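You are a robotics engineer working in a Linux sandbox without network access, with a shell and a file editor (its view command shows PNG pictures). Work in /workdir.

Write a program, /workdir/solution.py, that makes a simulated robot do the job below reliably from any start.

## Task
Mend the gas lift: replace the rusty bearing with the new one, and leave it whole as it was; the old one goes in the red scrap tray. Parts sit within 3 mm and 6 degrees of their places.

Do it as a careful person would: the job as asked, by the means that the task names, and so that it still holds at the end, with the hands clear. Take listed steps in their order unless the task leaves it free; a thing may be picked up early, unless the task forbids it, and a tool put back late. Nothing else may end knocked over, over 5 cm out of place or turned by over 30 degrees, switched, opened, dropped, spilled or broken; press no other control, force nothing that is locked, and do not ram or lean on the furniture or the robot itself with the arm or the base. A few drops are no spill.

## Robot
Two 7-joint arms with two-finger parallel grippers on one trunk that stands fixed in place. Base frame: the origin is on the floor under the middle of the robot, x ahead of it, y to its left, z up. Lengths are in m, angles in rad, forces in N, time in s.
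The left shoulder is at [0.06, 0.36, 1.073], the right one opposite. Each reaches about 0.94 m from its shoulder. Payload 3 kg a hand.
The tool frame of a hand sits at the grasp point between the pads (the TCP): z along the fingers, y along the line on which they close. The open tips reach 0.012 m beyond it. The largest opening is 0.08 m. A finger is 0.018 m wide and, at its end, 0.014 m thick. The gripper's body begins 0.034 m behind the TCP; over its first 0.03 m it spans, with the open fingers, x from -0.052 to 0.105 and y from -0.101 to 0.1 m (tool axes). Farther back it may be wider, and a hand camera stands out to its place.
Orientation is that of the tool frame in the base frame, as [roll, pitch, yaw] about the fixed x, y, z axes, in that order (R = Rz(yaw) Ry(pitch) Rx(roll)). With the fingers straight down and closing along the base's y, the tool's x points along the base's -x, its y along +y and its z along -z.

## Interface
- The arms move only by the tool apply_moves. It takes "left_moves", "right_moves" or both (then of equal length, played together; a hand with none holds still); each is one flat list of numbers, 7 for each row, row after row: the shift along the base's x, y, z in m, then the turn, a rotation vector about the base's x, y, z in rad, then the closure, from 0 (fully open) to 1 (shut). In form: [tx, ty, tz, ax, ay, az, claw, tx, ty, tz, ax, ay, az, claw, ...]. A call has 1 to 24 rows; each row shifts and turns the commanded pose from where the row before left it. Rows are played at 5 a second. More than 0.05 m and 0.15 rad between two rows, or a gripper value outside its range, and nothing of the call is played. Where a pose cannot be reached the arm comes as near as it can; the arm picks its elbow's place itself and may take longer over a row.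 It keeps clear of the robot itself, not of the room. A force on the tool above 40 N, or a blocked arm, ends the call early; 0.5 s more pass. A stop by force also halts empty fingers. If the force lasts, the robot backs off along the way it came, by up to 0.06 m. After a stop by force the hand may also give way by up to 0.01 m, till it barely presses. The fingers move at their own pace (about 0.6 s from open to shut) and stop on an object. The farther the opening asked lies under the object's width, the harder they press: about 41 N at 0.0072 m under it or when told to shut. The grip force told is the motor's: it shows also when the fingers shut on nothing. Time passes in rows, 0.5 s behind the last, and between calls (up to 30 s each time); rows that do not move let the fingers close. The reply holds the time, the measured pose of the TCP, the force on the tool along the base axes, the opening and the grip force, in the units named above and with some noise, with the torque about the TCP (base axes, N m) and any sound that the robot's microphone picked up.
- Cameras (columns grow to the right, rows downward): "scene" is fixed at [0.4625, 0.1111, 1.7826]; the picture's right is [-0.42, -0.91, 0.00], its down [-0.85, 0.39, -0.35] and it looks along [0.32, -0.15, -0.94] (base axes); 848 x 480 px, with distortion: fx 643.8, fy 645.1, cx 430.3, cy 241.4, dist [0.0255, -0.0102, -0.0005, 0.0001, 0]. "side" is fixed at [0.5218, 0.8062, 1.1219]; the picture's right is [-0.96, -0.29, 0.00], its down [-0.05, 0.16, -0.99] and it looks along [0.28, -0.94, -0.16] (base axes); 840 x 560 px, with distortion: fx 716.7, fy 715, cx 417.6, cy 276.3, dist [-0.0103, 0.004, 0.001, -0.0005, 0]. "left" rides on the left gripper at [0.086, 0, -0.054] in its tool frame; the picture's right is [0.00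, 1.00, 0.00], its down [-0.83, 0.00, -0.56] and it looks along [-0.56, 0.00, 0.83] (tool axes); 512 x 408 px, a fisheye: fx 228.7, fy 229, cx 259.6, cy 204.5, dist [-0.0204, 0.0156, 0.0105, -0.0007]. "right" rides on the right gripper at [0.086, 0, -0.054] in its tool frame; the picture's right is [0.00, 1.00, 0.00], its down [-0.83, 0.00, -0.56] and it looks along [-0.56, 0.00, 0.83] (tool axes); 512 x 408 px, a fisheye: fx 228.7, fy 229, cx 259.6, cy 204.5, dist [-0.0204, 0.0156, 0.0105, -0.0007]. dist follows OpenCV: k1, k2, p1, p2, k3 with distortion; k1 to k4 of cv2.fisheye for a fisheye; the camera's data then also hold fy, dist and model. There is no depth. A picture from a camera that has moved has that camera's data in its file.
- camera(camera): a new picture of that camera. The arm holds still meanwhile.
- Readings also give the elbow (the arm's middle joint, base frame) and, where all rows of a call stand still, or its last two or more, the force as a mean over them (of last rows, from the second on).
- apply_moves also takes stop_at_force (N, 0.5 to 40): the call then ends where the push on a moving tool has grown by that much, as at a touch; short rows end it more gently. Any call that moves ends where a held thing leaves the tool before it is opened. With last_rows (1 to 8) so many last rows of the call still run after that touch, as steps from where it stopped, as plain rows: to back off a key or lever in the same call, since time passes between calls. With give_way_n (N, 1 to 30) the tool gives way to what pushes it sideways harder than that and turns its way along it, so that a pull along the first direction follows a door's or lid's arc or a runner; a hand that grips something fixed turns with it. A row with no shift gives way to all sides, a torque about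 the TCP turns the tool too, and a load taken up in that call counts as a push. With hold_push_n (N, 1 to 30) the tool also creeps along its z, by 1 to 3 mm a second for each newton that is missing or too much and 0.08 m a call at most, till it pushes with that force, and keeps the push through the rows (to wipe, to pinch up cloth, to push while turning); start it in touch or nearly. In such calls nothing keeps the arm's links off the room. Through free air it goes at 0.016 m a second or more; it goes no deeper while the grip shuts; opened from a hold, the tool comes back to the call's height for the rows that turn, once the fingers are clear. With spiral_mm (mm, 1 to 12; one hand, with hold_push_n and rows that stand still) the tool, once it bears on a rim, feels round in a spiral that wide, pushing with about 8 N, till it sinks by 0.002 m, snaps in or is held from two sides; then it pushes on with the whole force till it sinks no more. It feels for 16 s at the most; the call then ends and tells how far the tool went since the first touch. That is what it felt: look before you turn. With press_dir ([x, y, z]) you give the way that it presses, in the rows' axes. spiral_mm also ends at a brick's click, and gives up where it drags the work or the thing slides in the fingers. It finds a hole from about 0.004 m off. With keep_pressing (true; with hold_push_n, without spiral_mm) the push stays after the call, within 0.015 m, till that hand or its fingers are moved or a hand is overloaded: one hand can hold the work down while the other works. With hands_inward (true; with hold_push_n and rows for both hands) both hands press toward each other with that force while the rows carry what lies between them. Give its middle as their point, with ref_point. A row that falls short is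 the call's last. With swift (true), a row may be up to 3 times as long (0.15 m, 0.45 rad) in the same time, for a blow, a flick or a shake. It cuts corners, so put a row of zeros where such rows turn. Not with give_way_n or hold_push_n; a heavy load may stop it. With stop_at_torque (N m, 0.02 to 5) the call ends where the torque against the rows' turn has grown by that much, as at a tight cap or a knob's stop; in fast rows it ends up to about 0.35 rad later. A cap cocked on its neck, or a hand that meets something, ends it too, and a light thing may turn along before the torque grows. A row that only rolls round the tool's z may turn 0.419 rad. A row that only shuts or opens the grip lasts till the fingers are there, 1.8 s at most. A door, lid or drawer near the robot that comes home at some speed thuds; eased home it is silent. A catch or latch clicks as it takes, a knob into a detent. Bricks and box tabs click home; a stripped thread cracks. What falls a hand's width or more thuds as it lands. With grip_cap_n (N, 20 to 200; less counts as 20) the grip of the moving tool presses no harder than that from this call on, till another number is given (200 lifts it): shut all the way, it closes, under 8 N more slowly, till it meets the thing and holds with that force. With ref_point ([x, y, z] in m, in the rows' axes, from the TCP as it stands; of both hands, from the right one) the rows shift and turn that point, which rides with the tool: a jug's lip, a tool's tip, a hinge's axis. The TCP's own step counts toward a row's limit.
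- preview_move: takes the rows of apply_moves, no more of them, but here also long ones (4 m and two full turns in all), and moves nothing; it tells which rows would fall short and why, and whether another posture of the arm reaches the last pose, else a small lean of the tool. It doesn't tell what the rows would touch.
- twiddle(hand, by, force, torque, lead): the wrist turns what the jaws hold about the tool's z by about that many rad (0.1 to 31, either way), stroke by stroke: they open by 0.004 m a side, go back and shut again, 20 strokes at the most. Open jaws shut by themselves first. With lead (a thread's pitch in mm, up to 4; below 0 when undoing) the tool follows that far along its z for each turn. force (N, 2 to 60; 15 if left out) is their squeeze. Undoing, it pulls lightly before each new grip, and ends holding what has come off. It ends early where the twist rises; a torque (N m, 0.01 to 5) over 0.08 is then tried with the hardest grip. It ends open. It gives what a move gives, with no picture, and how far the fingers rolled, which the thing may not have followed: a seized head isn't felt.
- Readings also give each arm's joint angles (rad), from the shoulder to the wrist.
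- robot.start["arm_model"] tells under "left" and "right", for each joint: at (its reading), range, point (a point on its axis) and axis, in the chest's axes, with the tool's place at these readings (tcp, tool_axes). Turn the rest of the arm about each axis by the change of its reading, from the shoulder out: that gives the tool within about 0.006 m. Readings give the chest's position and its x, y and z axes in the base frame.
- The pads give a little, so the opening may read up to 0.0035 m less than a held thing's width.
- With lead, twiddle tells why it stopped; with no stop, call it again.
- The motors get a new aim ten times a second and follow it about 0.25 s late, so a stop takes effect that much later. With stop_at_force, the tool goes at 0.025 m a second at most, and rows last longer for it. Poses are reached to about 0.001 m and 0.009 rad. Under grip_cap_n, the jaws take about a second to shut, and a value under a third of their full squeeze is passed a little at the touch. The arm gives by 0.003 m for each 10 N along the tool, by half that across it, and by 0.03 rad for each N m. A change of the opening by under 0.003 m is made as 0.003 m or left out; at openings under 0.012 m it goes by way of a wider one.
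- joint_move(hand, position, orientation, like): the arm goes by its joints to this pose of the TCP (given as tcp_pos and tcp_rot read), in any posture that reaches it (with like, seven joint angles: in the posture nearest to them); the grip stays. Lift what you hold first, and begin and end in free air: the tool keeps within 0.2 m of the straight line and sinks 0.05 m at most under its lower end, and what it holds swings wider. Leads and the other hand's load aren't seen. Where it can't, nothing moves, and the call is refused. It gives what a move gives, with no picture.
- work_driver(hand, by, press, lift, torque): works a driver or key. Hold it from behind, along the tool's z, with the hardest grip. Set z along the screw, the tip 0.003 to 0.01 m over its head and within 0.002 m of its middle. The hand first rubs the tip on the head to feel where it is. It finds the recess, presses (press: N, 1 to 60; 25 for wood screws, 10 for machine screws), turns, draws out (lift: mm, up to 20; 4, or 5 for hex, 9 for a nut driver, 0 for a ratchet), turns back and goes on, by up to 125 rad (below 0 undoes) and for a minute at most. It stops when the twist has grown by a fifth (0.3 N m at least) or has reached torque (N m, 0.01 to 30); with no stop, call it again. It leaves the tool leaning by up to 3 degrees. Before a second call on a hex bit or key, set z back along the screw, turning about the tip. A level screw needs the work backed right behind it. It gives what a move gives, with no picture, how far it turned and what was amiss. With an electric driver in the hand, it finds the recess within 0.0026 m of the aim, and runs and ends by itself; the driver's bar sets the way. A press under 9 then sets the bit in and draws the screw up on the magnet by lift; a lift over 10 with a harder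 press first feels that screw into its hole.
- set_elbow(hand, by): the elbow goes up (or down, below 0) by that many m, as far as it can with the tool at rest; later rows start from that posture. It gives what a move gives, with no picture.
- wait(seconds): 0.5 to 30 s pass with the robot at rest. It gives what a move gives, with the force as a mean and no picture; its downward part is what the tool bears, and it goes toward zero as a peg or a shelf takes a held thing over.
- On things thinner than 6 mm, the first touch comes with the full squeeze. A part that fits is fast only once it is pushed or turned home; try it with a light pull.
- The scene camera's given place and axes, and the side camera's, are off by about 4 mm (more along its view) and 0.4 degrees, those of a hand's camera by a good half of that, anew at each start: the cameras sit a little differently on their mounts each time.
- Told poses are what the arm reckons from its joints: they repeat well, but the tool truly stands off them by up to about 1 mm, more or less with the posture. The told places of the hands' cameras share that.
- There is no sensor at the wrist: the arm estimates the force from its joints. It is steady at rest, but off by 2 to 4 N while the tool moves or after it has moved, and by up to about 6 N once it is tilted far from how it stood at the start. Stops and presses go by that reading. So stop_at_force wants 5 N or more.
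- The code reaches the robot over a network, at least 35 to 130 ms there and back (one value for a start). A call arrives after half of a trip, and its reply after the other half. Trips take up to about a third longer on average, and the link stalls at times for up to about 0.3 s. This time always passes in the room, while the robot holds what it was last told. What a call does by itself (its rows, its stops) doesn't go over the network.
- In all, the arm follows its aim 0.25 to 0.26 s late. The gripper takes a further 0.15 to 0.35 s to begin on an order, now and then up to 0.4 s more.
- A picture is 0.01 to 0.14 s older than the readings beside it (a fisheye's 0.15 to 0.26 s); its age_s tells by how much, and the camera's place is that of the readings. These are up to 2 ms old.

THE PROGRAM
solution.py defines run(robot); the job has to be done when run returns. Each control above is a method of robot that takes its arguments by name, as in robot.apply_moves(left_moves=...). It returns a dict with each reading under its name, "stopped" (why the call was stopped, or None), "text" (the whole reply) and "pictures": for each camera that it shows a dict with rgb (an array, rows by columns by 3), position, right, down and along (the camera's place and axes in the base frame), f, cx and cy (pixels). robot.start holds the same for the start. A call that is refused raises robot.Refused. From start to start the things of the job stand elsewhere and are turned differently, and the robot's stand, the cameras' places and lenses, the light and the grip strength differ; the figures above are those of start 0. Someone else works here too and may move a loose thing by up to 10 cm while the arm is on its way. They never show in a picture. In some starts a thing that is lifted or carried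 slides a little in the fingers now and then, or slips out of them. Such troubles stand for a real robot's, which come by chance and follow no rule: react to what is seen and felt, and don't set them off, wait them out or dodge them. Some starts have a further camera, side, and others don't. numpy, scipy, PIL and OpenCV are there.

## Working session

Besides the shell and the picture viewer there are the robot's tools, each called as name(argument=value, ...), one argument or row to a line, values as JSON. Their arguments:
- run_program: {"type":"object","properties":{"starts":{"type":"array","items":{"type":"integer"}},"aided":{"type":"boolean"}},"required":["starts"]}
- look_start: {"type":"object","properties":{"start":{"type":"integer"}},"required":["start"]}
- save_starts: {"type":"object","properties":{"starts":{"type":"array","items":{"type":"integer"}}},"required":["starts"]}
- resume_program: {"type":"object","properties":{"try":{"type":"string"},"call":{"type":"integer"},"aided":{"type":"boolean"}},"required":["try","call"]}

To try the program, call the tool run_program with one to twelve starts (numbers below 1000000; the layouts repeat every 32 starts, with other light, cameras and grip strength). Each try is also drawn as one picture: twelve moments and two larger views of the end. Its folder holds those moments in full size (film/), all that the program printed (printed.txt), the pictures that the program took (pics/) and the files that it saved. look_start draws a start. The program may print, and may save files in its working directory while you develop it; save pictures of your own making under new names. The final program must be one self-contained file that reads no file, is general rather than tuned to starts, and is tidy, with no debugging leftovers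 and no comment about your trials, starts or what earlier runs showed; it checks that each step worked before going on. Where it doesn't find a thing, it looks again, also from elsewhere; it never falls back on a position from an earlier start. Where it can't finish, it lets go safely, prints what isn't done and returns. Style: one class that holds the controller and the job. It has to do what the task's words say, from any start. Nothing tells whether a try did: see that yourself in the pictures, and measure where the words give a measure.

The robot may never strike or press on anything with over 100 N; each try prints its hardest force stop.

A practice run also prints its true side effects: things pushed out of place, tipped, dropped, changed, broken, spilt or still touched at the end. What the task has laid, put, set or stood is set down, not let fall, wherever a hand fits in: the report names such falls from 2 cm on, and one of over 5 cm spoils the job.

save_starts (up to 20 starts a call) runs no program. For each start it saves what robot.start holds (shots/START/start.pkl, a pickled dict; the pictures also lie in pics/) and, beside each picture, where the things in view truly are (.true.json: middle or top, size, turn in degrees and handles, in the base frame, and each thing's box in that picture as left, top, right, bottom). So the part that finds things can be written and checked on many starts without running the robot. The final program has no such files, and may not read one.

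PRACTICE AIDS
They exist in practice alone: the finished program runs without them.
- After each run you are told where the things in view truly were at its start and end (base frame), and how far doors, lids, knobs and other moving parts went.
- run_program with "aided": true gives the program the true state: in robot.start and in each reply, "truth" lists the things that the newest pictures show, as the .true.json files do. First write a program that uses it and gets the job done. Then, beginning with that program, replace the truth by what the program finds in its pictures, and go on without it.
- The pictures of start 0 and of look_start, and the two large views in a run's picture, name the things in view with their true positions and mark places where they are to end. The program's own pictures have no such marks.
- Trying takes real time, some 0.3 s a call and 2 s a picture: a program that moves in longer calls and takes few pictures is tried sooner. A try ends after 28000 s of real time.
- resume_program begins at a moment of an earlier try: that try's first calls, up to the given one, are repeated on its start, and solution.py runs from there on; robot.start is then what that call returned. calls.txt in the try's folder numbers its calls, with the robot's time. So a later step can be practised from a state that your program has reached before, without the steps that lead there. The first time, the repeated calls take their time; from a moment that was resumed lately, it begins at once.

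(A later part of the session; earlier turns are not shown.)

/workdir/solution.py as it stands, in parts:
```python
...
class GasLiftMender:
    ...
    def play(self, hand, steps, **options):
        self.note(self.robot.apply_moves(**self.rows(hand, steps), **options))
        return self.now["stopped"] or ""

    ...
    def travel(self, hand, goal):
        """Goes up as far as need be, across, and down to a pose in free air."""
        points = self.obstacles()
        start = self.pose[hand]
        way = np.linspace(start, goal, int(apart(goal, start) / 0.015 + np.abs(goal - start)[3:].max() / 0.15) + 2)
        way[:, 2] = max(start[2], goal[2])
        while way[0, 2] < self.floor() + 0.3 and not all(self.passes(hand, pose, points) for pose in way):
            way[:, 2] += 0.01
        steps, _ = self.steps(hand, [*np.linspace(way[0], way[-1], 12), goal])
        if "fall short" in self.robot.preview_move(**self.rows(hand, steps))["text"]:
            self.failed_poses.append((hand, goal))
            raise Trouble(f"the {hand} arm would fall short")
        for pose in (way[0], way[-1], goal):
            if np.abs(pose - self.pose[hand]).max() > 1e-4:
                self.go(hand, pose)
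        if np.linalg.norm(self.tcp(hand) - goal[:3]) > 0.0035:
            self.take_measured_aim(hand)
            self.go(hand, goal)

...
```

View /workdir/runs/037_start64363/film.png

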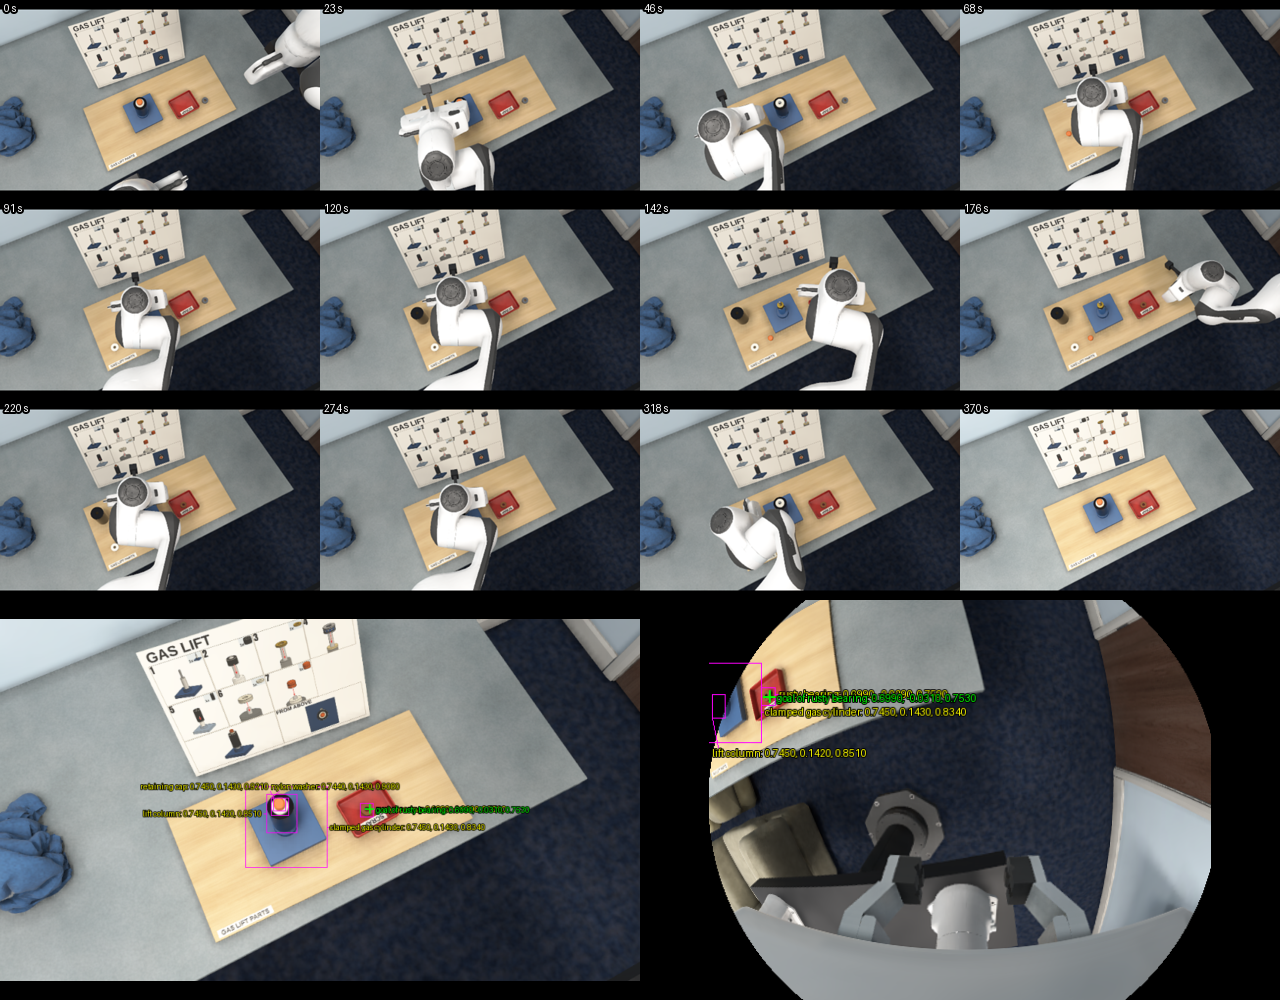

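run_program(
  starts=[96000,96033,96066,96100,96135,96170,96205,96238,96272,96308,96345,96380],
)

```text
start 96000: the program ran to its end; ended at 300 s after 237 calls; force stops 0; side effects: none; picture: runs/038_start96000/film.png
truly, at the start (base frame, m): clamped gas cylinder middle [0.803, 0.082, 0.834], turned -70.0 degrees; new bearing middle [0.729, -0.057, 0.755], turned -92.0 degrees; lift column middle [0.803, 0.082, 0.851], turned -70.0 degrees; nylon washer middle [0.803, 0.082, 0.908], turned -70.0 degrees; retaining cap middle [0.803, 0.082, 0.921], turned -70.0 degrees; red scrap tray top [0.716, -0.176, 0.753], turned 166.0 degrees
truly, at the end (base frame, m): clamped gas cylinder middle [0.802, 0.082, 0.834], turned -70.0 degrees; new bearing middle [0.803, 0.082, 0.893], turned -81.0 degrees; lift column middle [0.802, 0.083, 0.851], turned -69.0 degrees; nylon washer middle [0.802, 0.082, 0.908], turned -71.0 degrees; retaining cap middle [0.802, 0.082, 0.921], turned -70.0 degrees; rusty bearing middle [0.716, -0.176, 0.759], turned -78.0 degrees; red scrap tray top [0.717, -0.176, 0.753], turned 166.0 degrees
The gas lift is mended, and the rusty bearing is in the tray.

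start 96033: the program ran to its end; ended at 338 s after 266 calls; force stops 0; side effects: none; picture: runs/038_start96033/film.png
truly, at the start (base frame, m): clamped gas cylinder middle [0.694, 0.143, 0.834], turned -119.0 degrees; new bearing middle [0.659, -0.128, 0.755], turned -135.0 degrees; lift column middle [0.694, 0.143, 0.851], turned -119.0 degrees; nylon washer middle [0.694, 0.143, 0.908], turned -119.0 degrees; retaining cap middle [0.694, 0.143, 0.921], turned -119.0 degrees; red scrap tray top [0.746, -0.12, 0.753], turned -89.0 degrees
truly, at the end (base frame, m): clamped gas cylinder middle [0.694, 0.143, 0.834], turned -119.0 degrees; new bearing middle [0.695, 0.143, 0.893], turned -129.0 degrees; lift column middle [0.694, 0.143, 0.851], turned -124.0 degrees; nylon washer middle [0.694, 0.143, 0.908], turned -119.0 degrees; retaining cap middle [0.694, 0.143, 0.921], turned -120.0 degrees; rusty bearing middle [0.744, -0.119, 0.759], turned -141.0 degrees; red scrap tray top [0.746, -0.12, 0.753], turned -89.0 degrees
Trying again: the fingers did not meet the washer
The gas lift is mended, and the rusty bearing is in the tray.

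start 96066: the program ran to its end; ended at 302 s after 233 calls; force stops 0; side effects: none; picture: runs/038_start96066/film.png
truly, at the start (base frame, m): clamped gas cylinder middle [0.762, 0.032, 0.834], turned -133.0 degrees; new bearing middle [0.683, -0.102, 0.755], turned 102.0 degrees; lift column middle [0.762, 0.032, 0.851], turned -133.0 degrees; nylon washer middle [0.762, 0.032, 0.908], turned -133.0 degrees; retaining cap middle [0.762, 0.032, 0.921], turned -133.0 degrees; red scrap tray top [0.771, -0.161, 0.753], turned -89.0 degrees; gas lift parts board middle [0.741, 0.053, 0.744], turned -89.0 degrees
truly, at the end (base frame, m): clamped gas cylinder middle [0.762, 0.033, 0.834], turned -133.0 degrees; new bearing middle [0.762, 0.033, 0.893], turned 115.0 degrees; lift column middle [0.762, 0.033, 0.851], turned -133.0 degrees; nylon washer middle [0.762, 0.033, 0.908], turned -133.0 degrees; retaining cap middle [0.762, 0.033, 0.921], turned -130.0 degrees; rusty bearing middle [0.771, -0.161, 0.759], turned -151.0 degrees; red scrap tray top [0.772, -0.161, 0.753], turned -89.0 degrees
The gas lift is mended, and the rusty bearing is in the tray.

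start 96100: the program ran to its end; ended at 260 s after 202 calls; force stops 0; side effects: none; picture: runs/038_start96100/film.png
truly, at the start (base frame, m): clamped gas cylinder middle [0.687, 0.248, 0.834], turned -141.0 degrees; new bearing middle [0.668, 0.049, 0.755], turned -13.0 degrees; lift column middle [0.687, 0.248, 0.851], turned -141.0 degrees; nylon washer middle [0.687, 0.248, 0.908], turned -141.0 degrees; retaining cap middle [0.687, 0.248, 0.921], turned -141.0 degrees; red scrap tray top [0.742, 0.003, 0.753], turned -89.0 degrees; scrap tray middle [0.742, 0.003, 0.76], turned -89.0 degrees
truly, at the end (base frame, m): clamped gas cylinder middle [0.687, 0.248, 0.834], turned -141.0 degrees; new bearing middle [0.687, 0.248, 0.893], turned 4.0 degrees; lift column middle [0.688, 0.248, 0.851], turned -144.0 degrees; nylon washer middle [0.687, 0.248, 0.908], turned -142.0 degrees; retaining cap middle [0.687, 0.248, 0.921], turned -144.0 degrees; rusty bearing middle [0.743, 0.001, 0.759], turned -163.0 degrees; red scrap tray top [0.742, 0.003, 0.753], turned -89.0 degrees
The gas lift is mended, and the rusty bearing is in the tray.

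start 96135: the program ran to its end; ended at 350 s after 270 calls; force stops 0; side effects: none; picture: runs/038_start96135/film.png
truly, at the start (base frame, m): clamped gas cylinder middle [0.722, 0.105, 0.834], turned -114.0 degrees; new bearing middle [0.673, -0.03, 0.755], turned 2.0 degrees; lift column middle [0.722, 0.105, 0.851], turned -114.0 degrees; nylon washer middle [0.722, 0.105, 0.908], turned -114.0 degrees; retaining cap middle [0.722, 0.105, 0.921], turned -114.0 degrees; red scrap tray top [0.756, -0.115, 0.753], turned -88.0 degrees
truly, at the end (base frame, m): clamped gas cylinder middle [0.722, 0.105, 0.834], turned -114.0 degrees; new bearing middle [0.722, 0.105, 0.893], turned -2.0 degrees; lift column middle [0.723, 0.105, 0.851], turned -115.0 degrees; nylon washer middle [0.723, 0.105, 0.908], turned -113.0 degrees; retaining cap middle [0.722, 0.105, 0.921], turned -117.0 degrees; rusty bearing middle [0.755, -0.116, 0.759], turned -122.0 degrees; red scrap tray top [0.756, -0.115, 0.753], turned -88.0 degrees
The gas lift is mended, and the rusty bearing is in the tray.

start 96170: the program ran to its end; ended at 312 s after 237 calls; force stops 0; side effects: none; picture: runs/038_start96170/film.png
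truly, at the start (base frame, m): clamped gas cylinder middle [0.806, 0.211, 0.834], turned -47.0 degrees; new bearing middle [0.791, 0.036, 0.755], turned -150.0 degrees; lift column middle [0.806, 0.211, 0.851], turned -47.0 degrees; nylon washer middle [0.806, 0.211, 0.908], turned -47.0 degrees; retaining cap middle [0.806, 0.211, 0.921], turned -47.0 degrees; red scrap tray top [0.859, -0.082, 0.753], turned -91.0 degrees
truly, at the end (base frame, m): clamped gas cylinder middle [0.806, 0.212, 0.834], turned -47.0 degrees; new bearing middle [0.806, 0.211, 0.893], turned -138.0 degrees; lift column middle [0.806, 0.211, 0.851], turned -46.0 degrees; nylon washer middle [0.805, 0.212, 0.908], turned -47.0 degrees; retaining cap middle [0.806, 0.212, 0.921], turned -47.0 degrees; rusty bearing middle [0.86, -0.083, 0.759], turned -55.0 degrees; red scrap tray top [0.86, -0.081, 0.753], turned -91.0 degrees
The gas lift is mended, and the rusty bearing is in the tray.

start 96205: the program ran to its end; ended at 250 s after 201 calls; force stops 0; side effects: none; picture: runs/038_start96205/film.png
truly, at the start (base frame, m): clamped gas cylinder middle [0.826, 0.138, 0.834], turned -117.0 degrees; new bearing middle [0.721, 0.016, 0.755], turned -180.0 degrees; lift column middle [0.826, 0.138, 0.851], turned -117.0 degrees; nylon washer middle [0.826, 0.138, 0.908], turned -117.0 degrees; retaining cap middle [0.826, 0.138, 0.921], turned -117.0 degrees; red scrap tray top [0.739, -0.108, 0.753], turned 179.0 degrees
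truly, at the end (base frame, m): clamped gas cylinder middle [0.826, 0.138, 0.834], turned -117.0 degrees; new bearing middle [0.826, 0.138, 0.893], turned -167.0 degrees; lift column middle [0.826, 0.138, 0.851], turned -119.0 degrees; nylon washer middle [0.826, 0.138, 0.908], turned -118.0 degrees; retaining cap middle [0.826, 0.138, 0.921], turned -118.0 degrees; rusty bearing middle [0.739, -0.109, 0.759], turned -134.0 degrees; red scrap tray top [0.74, -0.109, 0.753], turned 179.0 degrees
The gas lift is mended, and the rusty bearing is in the tray.

start 96238: the program ran to its end; ended at 309 s after 234 calls; force stops 0; side effects: none; picture: runs/038_start96238/film.png
truly, at the start (base frame, m): clamped gas cylinder middle [0.704, -0.011, 0.834], turned -62.0 degrees; new bearing middle [0.659, -0.165, 0.755], turned -177.0 degrees; lift column middle [0.704, -0.011, 0.851], turned -62.0 degrees; nylon washer middle [0.704, -0.011, 0.908], turned -62.0 degrees; retaining cap middle [0.704, -0.011, 0.921], turned -62.0 degrees; red scrap tray top [0.735, -0.217, 0.753], turned -92.0 degrees; scrap tray middle [0.735, -0.217, 0.76], turned -92.0 degrees
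truly, at the end (base frame, m): clamped gas cylinder middle [0.704, -0.011, 0.834], turned -62.0 degrees; new bearing middle [0.704, -0.011, 0.893], turned -177.0 degrees; lift column middle [0.705, -0.012, 0.851], turned -62.0 degrees; nylon washer middle [0.705, -0.011, 0.908], turned -65.0 degrees; retaining cap middle [0.704, -0.011, 0.921], turned -62.0 degrees; rusty bearing middle [0.735, -0.217, 0.759], turned -68.0 degrees; red scrap tray top [0.736, -0.217, 0.753], turned -92.0 degrees
The gas lift is mended, and the rusty bearing is in the tray.

start 96272: the program ran to its end; ended at 313 s after 251 calls; force stops 1, the hardest at 40 N; side effects: none; picture: runs/038_start96272/film.png
truly, at the start (base frame, m): clamped gas cylinder middle [0.794, 0.168, 0.834], turned -100.0 degrees; new bearing middle [0.729, 0.042, 0.755], turned 5.0 degrees; lift column middle [0.794, 0.168, 0.851], turned -100.0 degrees; nylon washer middle [0.794, 0.168, 0.908], turned -100.0 degrees; retaining cap middle [0.794, 0.168, 0.921], turned -100.0 degrees; red scrap tray top [0.693, -0.079, 0.753], turned 31.0 degrees
truly, at the end (base frame, m): clamped gas cylinder middle [0.794, 0.168, 0.834], turned -100.0 degrees; new bearing middle [0.794, 0.168, 0.893], turned 20.0 degrees; lift column middle [0.794, 0.168, 0.851], turned -99.0 degrees; nylon washer middle [0.794, 0.168, 0.908], turned -104.0 degrees; retaining cap middle [0.794, 0.168, 0.921], turned -95.0 degrees; rusty bearing middle [0.692, -0.078, 0.759], turned -119.0 degrees; red scrap tray top [0.694, -0.079, 0.753], turned 31.0 degrees
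Trying again: stopped in row 1 (left hand): the force on the tool passed its limit at 40 N (the readings are from after the stop); the commanded pose is now the measured one
The gas lift is mended, and the rusty bearing is in the tray.

start 96308: the program ran to its end; ended at 335 s after 258 calls; force stops 0; side effects: none; picture: runs/038_start96308/film.png
truly, at the start (base frame, m): clamped gas cylinder middle [0.792, 0.041, 0.834], turned -94.0 degrees; new bearing middle [0.785, -0.07, 0.755], turned -180.0 degrees; lift column middle [0.792, 0.041, 0.851], turned -94.0 degrees; nylon washer middle [0.792, 0.041, 0.908], turned -94.0 degrees; retaining cap middle [0.792, 0.041, 0.921], turned -94.0 degrees; red scrap tray top [0.764, -0.158, 0.753], turned -92.0 degrees
truly, at the end (base frame, m): clamped gas cylinder middle [0.792, 0.041, 0.834], turned -94.0 degrees; new bearing middle [0.792, 0.041, 0.893], turned -75.0 degrees; lift column middle [0.791, 0.04, 0.851], turned -98.0 degrees; nylon washer middle [0.792, 0.041, 0.908], turned -96.0 degrees; retaining cap middle [0.792, 0.041, 0.921], turned -94.0 degrees; rusty bearing middle [0.762, -0.159, 0.759], turned -95.0 degrees; red scrap tray top [0.764, -0.158, 0.753], turned -92.0 degrees
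The gas lift is mended, and the rusty bearing is in the tray.

start 96345: the program ran to its end; ended at 412 s after 323 calls; force stops 0; side effects: none; picture: runs/038_start96345/film.png
truly, at the start (base frame, m): clamped gas cylinder middle [0.761, 0.041, 0.834], turned -118.0 degrees; new bearing middle [0.696, -0.22, 0.755], turned 51.0 degrees; lift column middle [0.761, 0.041, 0.851], turned -118.0 degrees; nylon washer middle [0.761, 0.041, 0.908], turned -118.0 degrees; retaining cap middle [0.761, 0.041, 0.921], turned -118.0 degrees; red scrap tray top [0.763, -0.132, 0.753], turned -176.0 degrees
truly, at the end (base frame, m): clamped gas cylinder middle [0.762, 0.04, 0.834], turned -118.0 degrees; new bearing middle [0.761, 0.04, 0.893], turned 47.0 degrees; lift column middle [0.762, 0.04, 0.851], turned -117.0 degrees; nylon washer middle [0.762, 0.041, 0.908], turned -119.0 degrees; retaining cap middle [0.762, 0.04, 0.921], turned -124.0 degrees; rusty bearing middle [0.763, -0.13, 0.759], turned -125.0 degrees; red scrap tray top [0.764, -0.131, 0.753], turned -176.0 degrees
Trying again: the fingers did not meet the rusty bearing
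The gas lift is mended, and the rusty bearing is in the tray.

start 96380: the program ran to its end; ended at 301 s after 235 calls; force stops 0; side effects: none; picture: runs/038_start96380/film.png
truly, at the start (base frame, m): clamped gas cylinder middle [0.749, 0.064, 0.834], turned -114.0 degrees; new bearing middle [0.669, -0.201, 0.755], turned -164.0 degrees; lift column middle [0.749, 0.064, 0.851], turned -114.0 degrees; nylon washer middle [0.749, 0.064, 0.908], turned -114.0 degrees; retaining cap middle [0.749, 0.064, 0.921], turned -114.0 degrees; red scrap tray top [0.773, -0.13, 0.753], turned 40.0 degrees
truly, at the end (base frame, m): clamped gas cylinder middle [0.749, 0.063, 0.834], turned -114.0 degrees; new bearing middle [0.749, 0.064, 0.893], turned -143.0 degrees; lift column middle [0.75, 0.063, 0.851], turned -114.0 degrees; nylon washer middle [0.75, 0.063, 0.908], turned -111.0 degrees; retaining cap middle [0.75, 0.063, 0.921], turned -113.0 degrees; rusty bearing middle [0.77, -0.131, 0.759], turned -120.0 degrees; red scrap tray top [0.773, -0.13, 0.753], turned 40.0 degrees
The gas lift is mended, and the rusty bearing is in the tray.
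```

```bash
cd /workdir && for s in 96033 96345 96272; do ls runs/038_start$s/pics | grep png | tr '\n' ' ' | sed 's/.png//g'; echo; done; echo; tail -n 68 runs/038_start96272/calls.txt | head -50 | tr '\n' ';' | sed 's/apply_moves/mv/g; s/preview_move/pv/g'; echo; md5sum solution.py runs/038_start96272/solution.py runs/037_start64018/solution.py
```

```text
000_left 000_right 000_scene 000_side 010_scene 016_left 020_left 032_left 045_left 054_left 069_left 077_left 092_left 101_left 108_left 122_left 132_left 140_right 145_right 151_right 165_right 170_right 178_left 195_left 200_left 219_left 224_left 235_left 238_scene 240_scene 245_left 250_left 265_left 271_left 297_left 302_scene 
000_left 000_right 000_scene 000_side 010_scene 017_left 022_left 033_left 046_left 055_left 069_left 078_left 093_left 102_left 117_left 126_left 134_right 140_right 145_right 160_left 163_scene 165_scene 170_right 176_right 181_right 196_right 201_right 206_right 216_right 225_right 233_left 252_left 257_left 274_left 279_left 294_left 300_left 331_left 360_left 364_scene 
000_left 000_right 000_scene 000_side 010_scene 016_left 020_left 032_left 045_left 053_left 067_left 076_left 091_left 100_left 107_left 125_left 132_left 137_left 155_left 160_left 176_left 182_left 196_left 202_left 232_left 240_left 245_left 248_scene 253_left 281_left 286_scene 

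184 232.5 s mv;185 233.3 s mv;186 234.1 s mv;187 234.8 s mv;188 235.6 s mv;189 236.3 s mv;190 237.1 s mv;191 237.9 s mv;192 238.7 s mv;193 239.4 s mv;194 240.3 s mv;195 242.4 s wait;196 245.2 s mv;197 245.3 s pv;198 247.1 s mv;199 248.6 s mv;200 249.7 s wait;201 249.7 s camera;202 249.8 s pv;203 250.8 s mv;204 253.5 s mv;205 254.9 s mv;206 256.0 s mv;207 257.0 s wait;208 257.1 s camera;209 257.2 s pv;210 259.2 s mv;211 260.9 s mv;212 262.0 s wait;213 262.1 s camera;214 265.4 s mv;215 266.5 s wait;216 266.6 s camera;217 266.7 s pv;218 269.8 s mv;219 273.1 s mv;220 274.2 s wait;221 274.2 s camera;222 275.1 s mv;223 278.6 s mv;224 280.0 s mv;225 281.1 s mv;226 281.2 s pv;227 283.0 s mv;228 284.8 s mv;229 287.0 s mv;230 293.1 s mv;231 293.9 s mv;232 294.7 s mv;233 295.4 s mv;
528c630066eba01a8af6f28d78d87873  solution.py
528c630066eba01a8af6f28d78d87873  runs/038_start96272/solution.py
528c630066eba01a8af6f28d78d87873  runs/037_start64018/solution.py
```

```bash
cd /workdir && python3 - <<'EOF'
import cv2,numpy as np
ps=('96033/pics/224_left','96033/pics/245_left','96345/pics/145_right','96345/pics/170_right','96272/pics/281_left')
ims=[cv2.resize(cv2.imread(f'runs/038_start{p}.png')[60:360,110:410],(260,260)) for p in ps]
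for im,p in zip(ims,ps): cv2.putText(im,p.replace('/pics/',' '),(4,16),0,.5,(0,0,255),2)
cv2.imwrite('v/miss3.png',np.hstack(ims))
EOF
```

```text
(no output)
```

View /workdir/v/miss3.png

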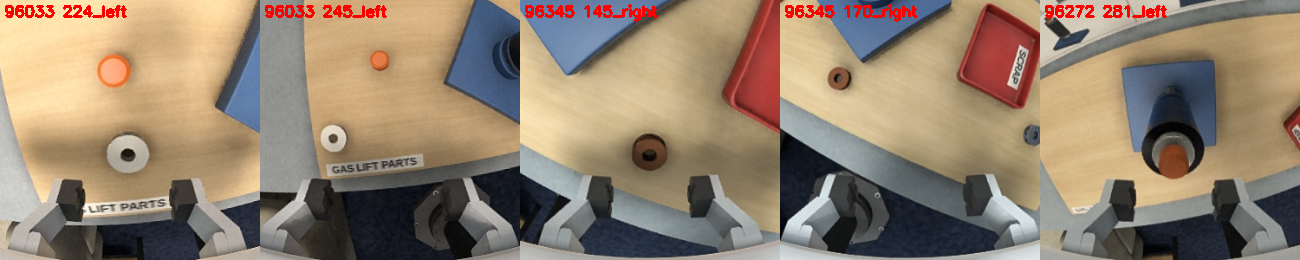

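```bash
cd /workdir && md5sum solution.py && grep -n "^import\|^from\|^class \|^def run\|print(" solution.py | cut -c1-130; grep -n "^ *#" solution.py | cut -c1-125; grep -nci "truth\|pickle\|open(\|trial\|debug" solution.py
```

```text
528c630066eba01a8af6f28d78d87873  solution.py
2:import contextlib
3:import itertools
4:from collections import namedtuple
6:import cv2
7:import numpy as np
8:from scipy.spatial.transform import Rotation
50:class Trouble(Exception):
54:class Stuck(Exception):
480:class GasLiftMender:
1387:                print(f"Trying again: {trouble}")
1401:            print("The gas lift is mended, and the rusty bearing is in the tray.")
1403:            print(f"Giving up: {reason}. Not done: {self.undone()}.")
1409:def run(robot):
10:# Sizes are in m. "holes" are the radii of the openings in the top and in the underside. "seat" is
11:# the height of the underside over the board when the part is on the rod; "tips" is how far over
12:# the underside the fingertips take it.
28:# Lower and upper bounds of log(red / green), log(blue / green) and log(brightness), less the wood's.
58:# ---- geometry ----
175:# ---- pictures ----
248:# An outline is (points, directions of the edge there, which of them show).
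504:    # ---- arms ----
604:    # ---- what stands where ----
643:    # ---- reach and clearance ----
832:    # ---- looking ----
1095:    # ---- handling ----
1269:    # ---- the job ----
0
```

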